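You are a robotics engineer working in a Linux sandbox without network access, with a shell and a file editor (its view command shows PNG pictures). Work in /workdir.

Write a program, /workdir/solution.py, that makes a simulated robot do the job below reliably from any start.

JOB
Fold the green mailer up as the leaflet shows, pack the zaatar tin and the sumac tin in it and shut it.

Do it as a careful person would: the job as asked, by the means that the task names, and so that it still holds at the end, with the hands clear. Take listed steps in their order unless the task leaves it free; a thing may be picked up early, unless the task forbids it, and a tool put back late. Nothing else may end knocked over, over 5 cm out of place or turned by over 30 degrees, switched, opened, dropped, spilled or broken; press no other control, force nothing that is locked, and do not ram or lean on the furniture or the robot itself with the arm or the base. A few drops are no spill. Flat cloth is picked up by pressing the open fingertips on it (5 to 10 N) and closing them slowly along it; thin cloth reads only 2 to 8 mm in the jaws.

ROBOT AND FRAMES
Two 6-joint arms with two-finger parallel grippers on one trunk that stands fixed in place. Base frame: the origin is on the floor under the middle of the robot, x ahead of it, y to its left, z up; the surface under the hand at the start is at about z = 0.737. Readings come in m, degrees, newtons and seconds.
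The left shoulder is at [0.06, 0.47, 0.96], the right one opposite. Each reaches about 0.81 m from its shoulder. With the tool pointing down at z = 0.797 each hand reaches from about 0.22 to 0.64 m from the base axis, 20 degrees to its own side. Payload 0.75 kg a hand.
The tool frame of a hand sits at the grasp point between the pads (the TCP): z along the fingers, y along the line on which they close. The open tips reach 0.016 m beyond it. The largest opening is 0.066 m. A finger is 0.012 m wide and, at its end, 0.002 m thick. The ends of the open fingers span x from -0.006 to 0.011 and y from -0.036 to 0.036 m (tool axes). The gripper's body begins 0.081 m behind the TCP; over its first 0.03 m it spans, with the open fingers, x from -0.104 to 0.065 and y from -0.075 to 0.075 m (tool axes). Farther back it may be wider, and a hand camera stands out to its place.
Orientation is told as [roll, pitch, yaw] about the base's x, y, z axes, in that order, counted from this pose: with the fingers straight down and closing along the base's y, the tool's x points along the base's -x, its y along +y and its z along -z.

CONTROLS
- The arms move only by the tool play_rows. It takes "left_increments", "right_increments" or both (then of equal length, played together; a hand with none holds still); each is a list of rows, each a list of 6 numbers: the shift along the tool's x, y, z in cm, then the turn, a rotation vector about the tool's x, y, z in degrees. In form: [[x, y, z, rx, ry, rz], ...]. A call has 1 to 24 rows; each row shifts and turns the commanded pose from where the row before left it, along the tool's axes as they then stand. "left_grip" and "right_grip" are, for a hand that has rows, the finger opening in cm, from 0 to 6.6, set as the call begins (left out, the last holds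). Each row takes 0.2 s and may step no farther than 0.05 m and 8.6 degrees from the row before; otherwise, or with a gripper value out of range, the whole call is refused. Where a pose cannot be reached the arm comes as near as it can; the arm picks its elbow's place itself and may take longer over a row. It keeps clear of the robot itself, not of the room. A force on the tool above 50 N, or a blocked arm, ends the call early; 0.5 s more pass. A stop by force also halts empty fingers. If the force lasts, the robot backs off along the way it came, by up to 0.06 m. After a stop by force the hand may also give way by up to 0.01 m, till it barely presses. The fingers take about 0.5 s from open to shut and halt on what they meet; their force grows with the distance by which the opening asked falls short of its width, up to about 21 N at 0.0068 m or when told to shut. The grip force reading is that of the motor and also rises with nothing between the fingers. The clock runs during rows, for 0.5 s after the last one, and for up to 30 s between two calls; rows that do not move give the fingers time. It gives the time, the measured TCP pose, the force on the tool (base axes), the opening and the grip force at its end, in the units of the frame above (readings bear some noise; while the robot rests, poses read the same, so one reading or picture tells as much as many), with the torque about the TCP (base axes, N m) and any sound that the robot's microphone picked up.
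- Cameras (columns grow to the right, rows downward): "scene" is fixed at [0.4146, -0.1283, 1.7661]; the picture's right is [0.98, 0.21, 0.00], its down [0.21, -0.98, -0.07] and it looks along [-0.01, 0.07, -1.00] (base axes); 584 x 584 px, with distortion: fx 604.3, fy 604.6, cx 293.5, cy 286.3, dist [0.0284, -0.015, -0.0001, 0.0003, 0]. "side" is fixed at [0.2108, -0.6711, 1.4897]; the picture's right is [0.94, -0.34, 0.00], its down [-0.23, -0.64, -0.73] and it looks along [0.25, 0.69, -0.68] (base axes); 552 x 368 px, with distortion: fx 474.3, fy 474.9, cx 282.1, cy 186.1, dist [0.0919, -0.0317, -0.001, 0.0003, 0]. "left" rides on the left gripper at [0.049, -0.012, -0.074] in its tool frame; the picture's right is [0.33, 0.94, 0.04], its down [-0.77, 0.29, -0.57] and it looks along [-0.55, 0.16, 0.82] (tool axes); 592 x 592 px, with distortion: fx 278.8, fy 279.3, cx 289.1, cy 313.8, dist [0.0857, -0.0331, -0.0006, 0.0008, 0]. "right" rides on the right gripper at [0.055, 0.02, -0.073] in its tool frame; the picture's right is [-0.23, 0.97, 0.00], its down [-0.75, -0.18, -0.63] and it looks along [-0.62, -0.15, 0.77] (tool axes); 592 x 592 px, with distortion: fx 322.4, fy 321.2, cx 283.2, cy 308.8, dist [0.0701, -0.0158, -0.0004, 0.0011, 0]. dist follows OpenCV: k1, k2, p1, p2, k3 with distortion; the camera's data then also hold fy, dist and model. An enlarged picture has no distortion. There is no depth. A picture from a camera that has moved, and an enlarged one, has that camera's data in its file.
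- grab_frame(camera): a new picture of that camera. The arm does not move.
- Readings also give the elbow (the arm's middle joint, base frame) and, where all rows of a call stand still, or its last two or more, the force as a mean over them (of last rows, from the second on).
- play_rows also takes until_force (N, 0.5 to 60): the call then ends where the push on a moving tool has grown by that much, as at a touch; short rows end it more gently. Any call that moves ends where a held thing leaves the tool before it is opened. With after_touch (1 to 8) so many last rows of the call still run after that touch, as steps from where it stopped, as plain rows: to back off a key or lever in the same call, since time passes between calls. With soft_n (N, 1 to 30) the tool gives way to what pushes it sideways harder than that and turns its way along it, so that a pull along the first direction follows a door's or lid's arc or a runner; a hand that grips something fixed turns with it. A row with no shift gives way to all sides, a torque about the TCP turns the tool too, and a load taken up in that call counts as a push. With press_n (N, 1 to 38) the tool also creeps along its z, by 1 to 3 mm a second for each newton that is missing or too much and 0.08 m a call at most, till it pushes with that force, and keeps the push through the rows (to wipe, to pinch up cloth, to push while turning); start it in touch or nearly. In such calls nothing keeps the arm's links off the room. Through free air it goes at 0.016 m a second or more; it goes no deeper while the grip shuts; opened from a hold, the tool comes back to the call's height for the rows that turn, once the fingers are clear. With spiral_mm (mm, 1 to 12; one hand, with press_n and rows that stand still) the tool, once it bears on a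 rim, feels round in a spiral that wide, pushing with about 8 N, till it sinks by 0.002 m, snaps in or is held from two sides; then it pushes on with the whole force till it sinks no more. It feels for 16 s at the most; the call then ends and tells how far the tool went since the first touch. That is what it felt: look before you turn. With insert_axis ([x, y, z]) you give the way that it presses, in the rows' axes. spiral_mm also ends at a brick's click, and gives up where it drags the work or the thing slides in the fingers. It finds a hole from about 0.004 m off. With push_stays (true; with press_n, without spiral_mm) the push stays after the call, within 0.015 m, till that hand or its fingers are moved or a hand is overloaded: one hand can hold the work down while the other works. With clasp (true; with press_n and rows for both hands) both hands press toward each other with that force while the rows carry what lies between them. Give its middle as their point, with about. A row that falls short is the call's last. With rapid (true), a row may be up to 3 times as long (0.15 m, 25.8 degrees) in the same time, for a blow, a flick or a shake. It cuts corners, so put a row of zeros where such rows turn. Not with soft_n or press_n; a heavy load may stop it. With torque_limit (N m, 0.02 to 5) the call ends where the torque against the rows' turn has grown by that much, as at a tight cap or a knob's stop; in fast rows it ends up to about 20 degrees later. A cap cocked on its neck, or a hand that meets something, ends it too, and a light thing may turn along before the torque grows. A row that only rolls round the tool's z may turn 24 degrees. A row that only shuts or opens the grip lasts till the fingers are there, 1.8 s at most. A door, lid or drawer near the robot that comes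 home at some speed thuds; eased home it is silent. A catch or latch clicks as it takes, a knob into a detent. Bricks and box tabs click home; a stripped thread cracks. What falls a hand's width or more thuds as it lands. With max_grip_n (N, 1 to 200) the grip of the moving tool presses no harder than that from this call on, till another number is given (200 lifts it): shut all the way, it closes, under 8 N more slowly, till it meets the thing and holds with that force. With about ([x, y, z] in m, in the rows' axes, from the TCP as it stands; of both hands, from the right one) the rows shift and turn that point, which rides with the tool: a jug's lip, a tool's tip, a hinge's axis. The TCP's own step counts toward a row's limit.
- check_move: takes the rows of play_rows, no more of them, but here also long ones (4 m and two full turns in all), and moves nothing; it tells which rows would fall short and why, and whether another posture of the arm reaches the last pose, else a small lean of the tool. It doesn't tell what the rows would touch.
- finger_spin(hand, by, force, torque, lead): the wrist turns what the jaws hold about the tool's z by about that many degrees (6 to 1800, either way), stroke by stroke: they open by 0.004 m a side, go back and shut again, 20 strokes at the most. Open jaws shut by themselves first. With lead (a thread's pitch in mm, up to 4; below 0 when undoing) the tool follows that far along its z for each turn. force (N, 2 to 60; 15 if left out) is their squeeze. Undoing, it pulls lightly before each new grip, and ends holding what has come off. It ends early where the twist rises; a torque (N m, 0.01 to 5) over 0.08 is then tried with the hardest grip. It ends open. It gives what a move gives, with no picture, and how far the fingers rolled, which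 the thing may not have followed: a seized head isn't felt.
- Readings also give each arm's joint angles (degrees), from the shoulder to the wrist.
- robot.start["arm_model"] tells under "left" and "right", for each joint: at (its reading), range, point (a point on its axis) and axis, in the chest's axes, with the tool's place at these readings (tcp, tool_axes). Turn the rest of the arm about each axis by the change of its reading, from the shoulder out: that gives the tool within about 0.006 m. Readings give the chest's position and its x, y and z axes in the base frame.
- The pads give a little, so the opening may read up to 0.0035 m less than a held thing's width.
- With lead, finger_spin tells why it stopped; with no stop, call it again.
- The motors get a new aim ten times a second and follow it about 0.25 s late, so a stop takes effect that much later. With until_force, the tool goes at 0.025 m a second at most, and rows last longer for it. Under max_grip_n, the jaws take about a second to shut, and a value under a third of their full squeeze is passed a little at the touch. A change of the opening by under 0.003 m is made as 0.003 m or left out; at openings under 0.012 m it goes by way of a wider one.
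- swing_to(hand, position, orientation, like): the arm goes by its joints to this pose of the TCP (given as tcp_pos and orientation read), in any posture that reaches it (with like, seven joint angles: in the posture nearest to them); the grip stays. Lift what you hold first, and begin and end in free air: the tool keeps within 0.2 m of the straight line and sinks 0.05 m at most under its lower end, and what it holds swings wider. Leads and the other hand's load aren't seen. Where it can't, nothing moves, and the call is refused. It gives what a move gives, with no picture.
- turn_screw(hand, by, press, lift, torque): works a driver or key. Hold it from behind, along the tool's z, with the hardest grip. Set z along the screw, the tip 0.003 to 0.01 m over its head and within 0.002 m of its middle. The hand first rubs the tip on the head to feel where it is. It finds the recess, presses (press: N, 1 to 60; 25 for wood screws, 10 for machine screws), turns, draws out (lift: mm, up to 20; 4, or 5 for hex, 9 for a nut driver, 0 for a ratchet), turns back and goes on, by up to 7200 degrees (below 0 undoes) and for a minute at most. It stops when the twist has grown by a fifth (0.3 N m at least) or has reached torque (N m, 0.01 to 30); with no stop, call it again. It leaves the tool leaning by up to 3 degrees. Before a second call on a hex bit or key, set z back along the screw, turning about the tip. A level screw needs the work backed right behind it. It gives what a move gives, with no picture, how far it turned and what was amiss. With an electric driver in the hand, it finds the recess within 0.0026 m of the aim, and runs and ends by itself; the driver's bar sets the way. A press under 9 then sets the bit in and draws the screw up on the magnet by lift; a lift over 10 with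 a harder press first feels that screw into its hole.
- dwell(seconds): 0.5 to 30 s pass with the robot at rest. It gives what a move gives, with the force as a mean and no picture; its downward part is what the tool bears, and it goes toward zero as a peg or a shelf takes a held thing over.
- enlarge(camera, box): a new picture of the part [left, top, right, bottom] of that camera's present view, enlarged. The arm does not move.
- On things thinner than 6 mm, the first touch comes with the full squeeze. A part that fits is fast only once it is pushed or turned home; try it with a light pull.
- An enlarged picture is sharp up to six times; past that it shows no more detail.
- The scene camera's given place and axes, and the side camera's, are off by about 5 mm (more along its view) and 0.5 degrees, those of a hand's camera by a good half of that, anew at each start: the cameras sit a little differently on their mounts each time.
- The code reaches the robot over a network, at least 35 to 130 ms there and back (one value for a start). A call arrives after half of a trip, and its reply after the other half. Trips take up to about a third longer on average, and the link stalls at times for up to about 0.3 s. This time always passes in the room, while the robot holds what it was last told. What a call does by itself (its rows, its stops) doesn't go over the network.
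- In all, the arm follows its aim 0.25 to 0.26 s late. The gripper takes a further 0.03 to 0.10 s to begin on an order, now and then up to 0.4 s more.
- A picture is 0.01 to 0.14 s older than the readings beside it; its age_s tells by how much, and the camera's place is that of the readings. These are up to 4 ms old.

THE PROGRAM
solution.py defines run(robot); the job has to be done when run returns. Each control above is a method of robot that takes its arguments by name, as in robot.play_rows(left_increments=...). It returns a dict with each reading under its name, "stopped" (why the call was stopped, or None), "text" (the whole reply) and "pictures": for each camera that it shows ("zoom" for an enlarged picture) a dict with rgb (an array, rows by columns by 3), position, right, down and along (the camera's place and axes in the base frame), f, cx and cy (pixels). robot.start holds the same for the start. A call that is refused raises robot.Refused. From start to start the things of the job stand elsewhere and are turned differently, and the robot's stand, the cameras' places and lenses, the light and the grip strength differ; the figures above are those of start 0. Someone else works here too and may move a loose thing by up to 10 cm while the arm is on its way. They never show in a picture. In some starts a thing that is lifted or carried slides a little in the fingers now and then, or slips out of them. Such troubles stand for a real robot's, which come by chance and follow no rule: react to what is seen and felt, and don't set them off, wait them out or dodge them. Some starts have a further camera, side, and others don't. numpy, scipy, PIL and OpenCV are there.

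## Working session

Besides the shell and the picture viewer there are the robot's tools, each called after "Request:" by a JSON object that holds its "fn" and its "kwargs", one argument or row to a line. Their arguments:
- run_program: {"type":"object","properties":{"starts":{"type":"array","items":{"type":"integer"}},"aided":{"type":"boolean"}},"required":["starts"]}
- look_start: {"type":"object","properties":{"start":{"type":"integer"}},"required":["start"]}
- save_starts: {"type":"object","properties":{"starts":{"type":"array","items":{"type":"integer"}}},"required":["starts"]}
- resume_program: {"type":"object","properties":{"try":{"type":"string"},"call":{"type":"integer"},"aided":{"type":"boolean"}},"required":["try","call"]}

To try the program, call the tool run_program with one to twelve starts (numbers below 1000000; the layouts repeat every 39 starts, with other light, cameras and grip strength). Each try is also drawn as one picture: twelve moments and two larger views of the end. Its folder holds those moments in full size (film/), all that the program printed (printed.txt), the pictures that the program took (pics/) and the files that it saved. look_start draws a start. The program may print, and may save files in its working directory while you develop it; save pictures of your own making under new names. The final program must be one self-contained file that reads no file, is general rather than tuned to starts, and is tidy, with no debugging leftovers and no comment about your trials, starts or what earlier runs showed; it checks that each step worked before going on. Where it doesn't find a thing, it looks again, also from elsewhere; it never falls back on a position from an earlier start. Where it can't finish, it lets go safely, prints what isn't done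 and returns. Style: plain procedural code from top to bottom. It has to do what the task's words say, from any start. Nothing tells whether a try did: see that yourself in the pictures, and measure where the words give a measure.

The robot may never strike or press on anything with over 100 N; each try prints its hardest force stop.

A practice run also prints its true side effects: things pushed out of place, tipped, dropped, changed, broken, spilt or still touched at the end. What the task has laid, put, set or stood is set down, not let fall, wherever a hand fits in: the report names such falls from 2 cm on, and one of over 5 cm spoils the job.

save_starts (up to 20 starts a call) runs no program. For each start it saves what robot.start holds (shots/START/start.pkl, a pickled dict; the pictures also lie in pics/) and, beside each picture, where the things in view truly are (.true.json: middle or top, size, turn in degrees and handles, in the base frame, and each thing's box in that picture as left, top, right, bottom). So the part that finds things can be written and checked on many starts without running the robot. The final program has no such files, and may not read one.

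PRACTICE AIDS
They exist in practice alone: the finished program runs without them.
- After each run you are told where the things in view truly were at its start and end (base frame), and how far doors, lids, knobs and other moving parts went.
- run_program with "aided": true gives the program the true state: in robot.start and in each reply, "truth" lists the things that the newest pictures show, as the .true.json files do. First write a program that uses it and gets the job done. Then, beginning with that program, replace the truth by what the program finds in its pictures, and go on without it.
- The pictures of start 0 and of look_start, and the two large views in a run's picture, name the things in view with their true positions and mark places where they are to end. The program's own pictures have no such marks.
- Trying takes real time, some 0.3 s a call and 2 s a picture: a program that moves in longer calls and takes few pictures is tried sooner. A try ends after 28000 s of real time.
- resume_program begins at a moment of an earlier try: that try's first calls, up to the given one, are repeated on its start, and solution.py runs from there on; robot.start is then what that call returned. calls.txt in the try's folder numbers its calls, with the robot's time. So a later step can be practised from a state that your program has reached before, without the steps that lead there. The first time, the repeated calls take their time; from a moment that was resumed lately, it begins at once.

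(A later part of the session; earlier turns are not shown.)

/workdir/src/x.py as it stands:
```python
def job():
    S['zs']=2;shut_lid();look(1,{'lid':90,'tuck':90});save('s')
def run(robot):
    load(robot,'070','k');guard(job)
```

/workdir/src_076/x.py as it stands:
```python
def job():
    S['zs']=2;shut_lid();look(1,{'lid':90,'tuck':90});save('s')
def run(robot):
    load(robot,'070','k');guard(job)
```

```bash
cd /workdir; cat sec.sh at.sh; cat src/fake.py; ls runs | tail -15
```

```text
# sec.sh RUN FROM TO starts...
r=$1;a=$2;b=$3;shift 3
for s in "$@"; do echo == $s; awk "/saved s$a /{p=1;next} /saved s$b /{p=0} p" runs/${r}_start$s/log.txt | grep -v '^SOUND' | sed 's/stops so far.*//' | cut -c1-${W:-150} | head -${N:-99}; done
# call numbers of the saved states of a run
d=$(ls -d runs/$1*); echo $d $(cat $d/printed.txt $d/log.txt 2>/dev/null | grep saved | while read a tag t v; do echo $tag=$(grep -F " $v s" $d/calls.txt | tail -1 | awk '{print $1}'); done)
exec(open('src/dry.py').read())
for f in ('e_fold','f_shut'): exec(open(f'src/{f}.py').read())
import inspect
S.update(aim={},gaps={1:66,-1:66},angles={},skip=(),log=[],lim=8)
for g in HAND: S['aim'][g]=mirrored(tool((330,380,960),0,0,-30),g)
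here=aimed;S['force']={g:np.zeros(3) for g in HAND};S['adrift']=set()
def show(*a,**k): pass
def opening(g): return max(S['gaps'][g],3)
def move(paths,step=25,grip=None,force=None,rest=1,**o):
    paths={g:S['box']@np.reshape(p,(-1,4,4)) for g,p in paths.items()};S['gaps'].update(grip or {});W={}
    for i in range(max(map(len,paths.values()))):
        ways={g:difference(S['aim'][g],paths[g][i]) for g in paths};A=dict(S['aim'])
        n=1+int(max(max(np.linalg.norm(w[:3])/15,np.linalg.norm(w[3:])/10) for w in ways.values()))
        for k in range(1,n+1):
            for g in paths:
                S['aim'][g]=between(g,A[g],paths[g][i],k/n);q=inverse(g,S['aim'][g])
                if not in_reach(g,S['aim'][g]) or q[1]>66 or q[4]<14: W['.LR'[g]+('near' if in_reach(g,S['aim'][g]) else 'REACH')]=(0,q.round().astype(int).tolist(),i)
            for key,v in clear({g:aimed(g) for g in HAND},S['gaps'],S['angles'],30,S['skip']).items():
                if (key[0] in ['.LR'[g] for g in paths] or 'hand' in key) and v[0]<(30 if key[2:] in('hand','plat') else S['lim']) and v[0]<W.get(key,(99,))[0]: W[key]=v+(i,)
    S['log'].append(({g:aimed(g) for g in HAND},dict(S['gaps']),dict(S['angles'])))
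    fr=[f for f in inspect.stack()[1:] if f.function not in('work','<module>')]
    if W and str(W)!=S.get('lw'): print(len(S['log'])-1,fr[0].function if fr else '',*[f'{k}={v}'.replace(' ','').replace("'",'') for k,v in W.items()])
    S['lw']=str(W)
def touch_down(poses,n): move(poses);return poses
def pics(idx,az=-150,el=25,out='tmp/m.png'):
    ims=[draw(*S['log'][i],az,el,320,.75) for i in idx];ims+=[ims[0]*0]*(-len(ims)%4 if len(ims)>4 else 0)
    cv2.imwrite(out,np.vstack([np.hstack(ims[i:i+4]) for i in range(0,len(ims),4)]))
076_start27
076_start33
076_start5
077_start24
078_start0
078_start13
078_start17
078_start2
078_start22
078_start24
078_start27
078_start30
078_start33
078_start5
079_start2
```

```bash
cd /workdir && cp -r src src_078 && W=170 sh sec.sh 078 7 9 5 | head -70
```

```text
== 5
L20 89
('in', 5, -1, -1) box[-1,1,0,0,0] fearR=91
top Re[-7,15,0]F[-4,-4,0]  innerR=8
L21 topR=3/-1 innerR=4/8 87
('in', 5, -1, -1) box[-1,2,0,0,0] topR=-1 innerR=6
top Re[1,8,1]F[-1,-7,3]  topR=14 innerR=55
L22 topR=4 innerR=22/25 85
bent Re[1,4,9]F[-9,-11,15] box[-1,1,0,0,0] front=85 back=57 outerR=94 topR=9 innerR=70 fearR=162 bearR=99
L23 outerR=47 topR=6 innerR=32 279
saved s8 t 599.3
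L24 290
on Le[-2,1,-2]F[-5,4,8] box[1,1,0,1,0] front=89 outerR=47 topR=3 innerR=35 fearR=92 bearR=88
drawn Le[-1,3,-1]F[5,0,14]  back=89 fearL=94 bearL=97
pressed Le[-2,4,-2]F[7,-3,22]  front=91 back=90
L25 front=91 back=90 fearL=90/93 bearL=85/96 innerR=32/35 179
laid Re[1,3,4]F[-4,-4,5] box[-1,1,0,1,0] outerR=90 topR=11 innerR=57 bearR=90
(12, np.float64(64.9)) Re[-8,4,-2]F[-5,-3,15]  topR=16 innerR=85
(24, np.float64(61.9)) Re[-9,3,-3]F[0,-2,24]  outerR=86 topR=66 innerR=52 bearR=89
(32, np.float64(57.8)) Re[-9,-1,-5]F[6,1,30]  outerR=84 topR=91 innerR=19
(39, np.float64(57.6)) Re[-9,-1,-4]F[7,5,39]  innerR=18 fearR=89
L26 fearL=90/93 bearL=87/97 outerR=49? topR=47/50 innerR=51/43 ERR[-2.  -2.7  0.3]t0 255
level Re[-1,2,0]F[-5,-6,2] box[-2,0,0,1,0] front=92 outerR=74 topR=63 innerR=52
(40, 40) Re[-1,-1,-2]F[-5,-7,2]  outerR=89 innerR=62
(40, 40) Re[-1,-2,-2]F[1,0,4]  outerR=87 topR=77 innerR=64
(32, 32) Re[-1,-2,-1]F[1,1,4] box[-2,1,0,1,0] outerR=88 topR=83 innerR=72
(24, 23) Re[-1,-1,0]F[2,2,6]  outerR=90 topR=85 innerR=79
(16, 17) Re[-1,0,-1]F[6,8,-4]  topR=74 innerR=97
('shut', 9.0) Re[-1,-2,-2]F[6,9,-8] box[-2,0,1,0,0] topR=70 innerR=110
(15, 9.0, 9) Re[-1,-2,-1]F[-3,-3,13] box[-3,0,0,0,0] topR=80 innerR=101
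(28, 9.0, 2) Re[-2,-2,-5]F[1,-2,19]  topR=80 innerR=100 heard: click, click
(38, 9.0, 2) Re[-2,-2,-4]F[3,0,33] 
up Re[1,0,2]F[0,2,-5]  innerR=99
pressed Re[-1,-2,-2]F[1,0,19]  topR=91 innerR=88
L27 fearL=90/94 bearL=88/98 outerR=88 topR=89 innerR=100/88 ERR[-1.  -3.  -0.5]t0 98
L28 fearL=89 bearL=85 273
```

```bash
cd /workdir && W=170 sh sec.sh 078 14 19 5 | head -70; cat tmp/x.py
```

```text
== 5
L39 topL=90/94 innerL=90/86 [-5, 13, -3] 1227
L40 topL=90/94 innerL=90/86 [0, -3, 1] 1659
('pinch', 2.0, 2.0) Le[1,-1,0]F[6,-4,0] Re[0,0,2]F[-1,-2,4] box[-1,5,0,0,0] lid=0 wingR=-1
(46, 98) Le[0,0,-1]F[4,-5,0] Re[-4,2,0]F[-5,-5,2] box[1,3,0,2,0] lid=1 wingL=44 wingR=97
fork Le[0,1,-2]F[-5,9,-1] Re[-4,2,0]F[0,1,8] box[0,2,1,2,0] wingL=96 wingR=100
36 Le[-2,-2,-1]F[1,1,4] Re[-10,-4,-8]F[1,0,9] box[0,-3,1,0,0] lid=39 tuck=-2 wingL=90 wingR=98
open Le[-3,-1,-2]F[6,-7,-1] Re[-2,0,-1]F[-1,-1,-5] box[2,-4,0,-1,0] back=91 lid=52 tuck=-1 wingL=88 wingR=88
down Le[-2,0,-3]F[2,-3,6] box[1,-4,0,-1,0] lid=70
L41 lid=55 topL=90/94 innerL=90/86 wingL=88 wingR=89 [-1, -4, -1] 80
twisted Le[1,0,-2]F[-2,4,5] Re[-3,-1,0]F[-3,-1,0] box[3,-2,1,0,0] lid=53 tuck=98
L42 lid=55 tuck=43/51 topL=90/94 innerL=90/86 87
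L43 tuck=43/51 topL=90/94 innerL=90/86 [0, -4, -1] 1284
saved s15 t 1067.6
backed Le[-3,-1,0]F[-3,7,0] Re[-2,-2,0]F[9,5,-4] box[0,6,0,0,0] lid=52 tuck=51
bent Le[5,0,3]F[-8,8,3] Re[-1,0,1]F[1,-2,2] box[1,6,0,0,0] tuck=128
low Le[6,3,-1]F[-1,-1,6] Re[-2,0,0]F[5,1,1] box[0,6,0,0,0] lid=66 tuck=123
in Le[6,3,-1]F[1,-8,-1] Re[-2,0,0]F[4,1,2] 
STOP Le[-9,3,-13]F[2,-3,1] Re[-1,0,1]F[-2,-1,-1] box[-5,4,0,0,0] lid=90 tuck=89 wingL=89 wingR=89 stopped in row 18 (left hand): the held thing left the tool; the command
home Le[3,4,-2]F[7,-11,6] box[-5,5,0,0,0]
L44 lid=90 tuck=90 topL=90/94 innerL=90/86 ERR[2.  4.5 0.4]t0 [-7, -1, 0] 1168
saved s16 t 1104.7
L45 topL=90/94 218
saved s17 t 1133.2
board [436.4 289.1] -16 [224. 104.] 0.99
slid Le[-21,-36,0]F[7,-8,4] box[357,-66,739,-2,0]
board [466.2 134.1] -21 [224. 104.] 0.95
slid Le[7,14,0]F[-12,6,23] 
board [479.2 155.9] -20 [223. 104.] 0.8
def run(robot):
    begin(robot);load(robot,'078_start2','s8');S['reply']=robot.start
    d=pickle.load(open('/workdir/runs/078_start2/look25.pkl','rb'));S['box']=d['box'];S['angles']=d['angles'];S['zs']=0
    at=lambda y,z: tool((-10, y, z), 70, 90, -90) @ pose((-6, 0, 0))
    S['aim']={1:S['box']@d['hands'][1],-1:S['box']@mirrored(at(170,64),-1)};S['force']={1:np.zeros(3),-1:np.zeros(3)}
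    q=inverse(-1,S['aim'][-1]);q0=inverse(-1,S['box']@mirrored(at(175,140),-1));S['moving'][-1]=np.sign(q-q0)
    S['command'][-1]=forward(-1,q+lead(-1,q,S['moving'][-1],(0,0,0))-S['offsets'][-1])
    for y,z in ((150,66),(135,67),(125,68),(115,69),(105,70),(95,72),(85,70),(76,68)):
        work(-1,at(y,z),10,force=(0,-3,0),rest=0);show((y,S['reply']['right_joint angles']),[-1])
```

```bash
cd /workdir && for s in 13 27; do echo == $s; grep -n -A16 '^level' runs/078_start$s/log.txt | grep -v SOUND | cut -c1-150 | head -40; done
```

```text
== 13
77:level Re[0,0,-1]F[-4,-6,2] box[-1,-1,0,0,0] outerR=90 topR=66 innerR=38
78-(40, 40) Re[0,-5,-2]F[-4,-6,0]  outerR=87 topR=77 innerR=50
79-(40, 40) Re[-2,-4,-3]F[1,0,3]  outerR=88 topR=88 innerR=54
80-STOP Le[-3,4,0]F[-1,0,4] Re[-2,-7,-13]F[-1,-1,0]  front=89 back=86 outerR=89 topR=98 innerR=58 stopped in row 4 (right hand): the held thing left t
81-(32, 32) Re[-2,-2,-3]F[-2,1,4]  front=90 back=88 bearL=91
82-(24, 26) Re[-2,1,1]F[5,7,0]  innerR=62
83-(16, 22) Re[-2,3,0]F[5,8,-1]  topR=89 innerR=75
84-('shut', 17.2) Re[-3,3,0]F[4,7,-4] box[-1,-1,1,0,1] outerL=1 topR=78 innerR=92
85-(15, 16.8, 11) Re[-3,3,1]F[-3,-3,15] box[-1,-2,0,0,0] outerR=90 topR=75 innerR=94
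86-(28, 15.6, 11) Re[-2,2,4]F[-2,-1,35] box[-1,-1,0,0,0] topR=74 innerR=98
87-(38, 15.2, 11) Re[-3,2,5]F[-2,-3,48] 
88-up Re[1,1,2]F[-1,0,-5]  topR=71 innerR=102
89-pressed Re[-3,0,-1]F[0,-2,21] 
90-L27 fearL=88/92 bearL=84/91 outerR=84/89 topR=89/72 innerR=101 218
91-L28 lid=-24/1 tuck=-3/-0 fearL=83/88 bearL=84 outerR=90/48 topR=90/52 innerR=90/56 bearR=90/87 wingR=-3/1 ERR[-7.7  2.9 -2.9]t0 [7, -3, 4] 2238
92-saved s9 t 732.6
93-FAIL t 743.8 the fingers missed the card lift_side_wall:1487 keep_front:1465 hold_front:1122 pinch:1079
== 27
67:level Re[-1,0,0]F[-3,-6,1] box[-2,2,1,1,0] outerR=82 topR=64 innerR=47
68-(40, 41) Re[0,-2,-4]F[-4,-7,3]  outerR=86 topR=68 innerR=59
69-(40, 40) Re[-2,-3,-5]F[0,-1,4]  topR=80 innerR=64
70-(32, 33) Re[-2,-2,-5]F[1,2,4]  outerR=88 topR=88 innerR=70
71-(24, 23) Re[-2,0,-2]F[0,3,11]  innerR=76
72-STOP Le[-4,-1,-2]F[-1,0,3] Re[-2,-6,-2]F[0,0,-1] box[-2,3,1,1,0] fearL=102 bearL=104 outerR=90 topR=70 innerR=106 stopped in row 2 (right hand): th
73-(16, 16) Re[-2,-2,-3]F[2,2,-4]  front=92 back=91
74-('shut', 8.4) Re[-3,0,-4]F[4,7,-3]  fearL=104 bearL=105 innerR=111
75-(15, 8.4, 8) Re[-3,0,-2]F[1,1,13] box[-3,3,1,1,0]
76-(28, 8.4, 8) Re[-3,0,1]F[-5,-7,28] 
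77-(38, 8.4, 8) Re[-3,0,2]F[-4,-8,36]  innerR=110
78-up Re[2,0,2]F[0,0,-5] box[-2,3,1,1,0] fearL=105 bearL=107 outerR=51 topR=50 innerR=65 bearR=88
79-pressed Re[-2,-1,-2]F[1,0,25] box[-3,3,1,1,0] outerR=49 topR=53 innerR=69
80-L26 fearL=90/105 bearL=90/107 outerR=48? topR=89/50 innerR=26/65 575
81-FAIL t 625.4 the tabs did not catch lock_side_wall:1508
82-L27 front=55? back=68? lid=-1? tuck=0? outerL=-1 topL=0 innerL=4/0 fearL=85 bearL=84 wingL=15/0 topR=85/47 innerR=24/61 91
83-L28 front=54? back=62? lid=8? tuck=1? wingL=6/0 outerR=48 topR=86/47 innerR=15/61 fearR=87 bearR=81/87 wingR=-8/1 235
```

```bash
cd /workdir && for s in 24 33 0 5 30 13 27; do echo == $s; grep -E "^\(39, np|^\('shut'|heard: |^pressed [LR]e.*top" runs/078_start$s/log.txt | grep -v SOUND | sed 's/np.float64//' | cut -c1-130 | head -10; done
```

```text
== 24
(39, (57.5)) Re[-10,0,-4]F[7,6,41]  innerR=18 fearR=89
('shut', 8.7) Re[-1,-1,-5]F[4,6,-8] box[-4,-3,-3,1,0] outerR=90 topR=70 innerR=110
(28, 9.1, 6) Re[-1,-1,-1]F[2,1,25]  topR=81 innerR=100 heard: click, click
pressed Re[-1,1,-4]F[2,2,17]  topR=90 innerR=90
(39, (55.6)) Le[-11,2,-6]F[2,-4,40] 
('shut', 8.7) Le[0,1,-4]F[6,-9,-4]  outerL=90 topL=70 innerL=110
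(28, 8.7, 8) Le[0,1,1]F[-3,8,29] box[-2,-1,-3,0,0] topL=81 innerL=100 heard: click, click
pressed Le[-1,1,-4]F[3,-1,18] box[-2,0,-3,0,0] topL=87 innerL=92
== 33
(39, (56.7)) Re[-9,-1,-5]F[10,8,36]  outerR=84 innerR=18
('shut', 8.8) Re[-1,-1,-3]F[5,7,-8] box[0,-2,-1,0,0] outerR=90 topR=70 innerR=110
(28, 9.2, 6) Re[-2,-1,-1]F[-2,-5,24]  topR=81 innerR=100 heard: click, click
pressed Re[-1,-1,-2]F[4,0,19]  topR=86 innerR=93 bearR=90
(39, (59.0)) Le[-10,0,-3]F[2,0,43]  innerL=12
('shut', 8.4) Le[-1,0,-4]F[7,-14,-3]  outerL=90 topL=70 innerL=110
(38, 8.8, 8) Le[-1,0,2]F[5,-3,34]  topL=81 innerL=99 heard: click, click
pressed Le[0,-1,-1]F[6,-7,22] box[0,1,-2,0,0] topL=94 innerL=86
== 0
(39, (57.4)) Re[-10,-1,-4]F[6,7,38]  outerR=83
('shut', 8.8) Re[0,0,-4]F[6,8,-8] box[-1,1,3,1,0] fearL=98 bearL=104 outerR=90 topR=70 innerR=110
(28, 9.5, 3) Re[-2,0,-4]F[-2,-3,22]  topR=81 innerR=99 heard: click, click
pressed Re[0,0,-1]F[2,0,18]  topR=88 innerR=91
(39, (56.6)) Le[-15,2,-5]F[-3,4,42] 
('shut', 14.6) Le[-4,-2,0]F[5,-11,-5] box[1,2,2,2,0] topL=73 innerL=99
pressed Le[-2,2,-2]F[2,0,20]  topL=91 innerL=90 heard: click, click
== 5
(39, (57.6)) Re[-9,-1,-4]F[7,5,39]  innerR=18 fearR=89
('shut', 9.0) Re[-1,-2,-2]F[6,9,-8] box[-2,0,1,0,0] topR=70 innerR=110
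(28, 9.0, 2) Re[-2,-2,-5]F[1,-2,19]  topR=80 innerR=100 heard: click, click
pressed Re[-1,-2,-2]F[1,0,19]  topR=91 innerR=88
(39, (57.9)) Le[-11,2,-4]F[3,-3,43]  fearL=89
('shut', 9.0) Le[-2,2,-3]F[7,-10,-1]  outerL=90 topL=71 innerL=109
(15, 9.4, 7) Le[-2,1,-3]F[-3,5,15]  topL=80 innerL=100 heard: click, click
pressed Le[-1,0,-2]F[4,-4,20]  topL=95 innerL=86
== 30
(39, (57.9)) Re[-9,-3,-4]F[7,6,37]  fearR=90
('shut', 8.7) Re[-2,-2,-1]F[4,8,-6] box[-5,4,-2,1,0] outerR=90 topR=70 innerR=110
(15, 9.2, 8) Re[-1,-2,-2]F[-5,-7,16]  topR=81 innerR=99 heard: click, click
pressed Re[-1,-2,-3]F[2,-1,19]  topR=94 innerR=87
(39, (57.2)) Le[-14,1,-4]F[6,-6,41]  topL=94 innerL=15
('shut', 8.7) Le[-3,0,-4]F[3,-6,-2]  outerL=90 innerL=110
(15, 9.2, 8) Le[-3,0,-2]F[-2,4,18]  topL=82 innerL=99 heard: click, click
pressed Le[-1,1,-3]F[1,1,19] box[-1,5,-2,1,0] topL=89 innerL=90
== 13
(39, (57.5)) Re[-11,-2,-4]F[6,3,40]  innerR=15 fearR=90
('shut', 17.2) Re[-3,3,0]F[4,7,-4] box[-1,-1,1,0,1] outerL=1 topR=78 innerR=92
== 27
(39, (57.6)) Re[-10,-2,-4]F[6,5,41] 
('shut', 8.4) Re[-3,0,-4]F[4,7,-3]  fearL=104 bearL=105 innerR=111
pressed Re[-2,-1,-2]F[1,0,25] box[-3,3,1,1,0] outerR=49 topR=53 innerR=69
```

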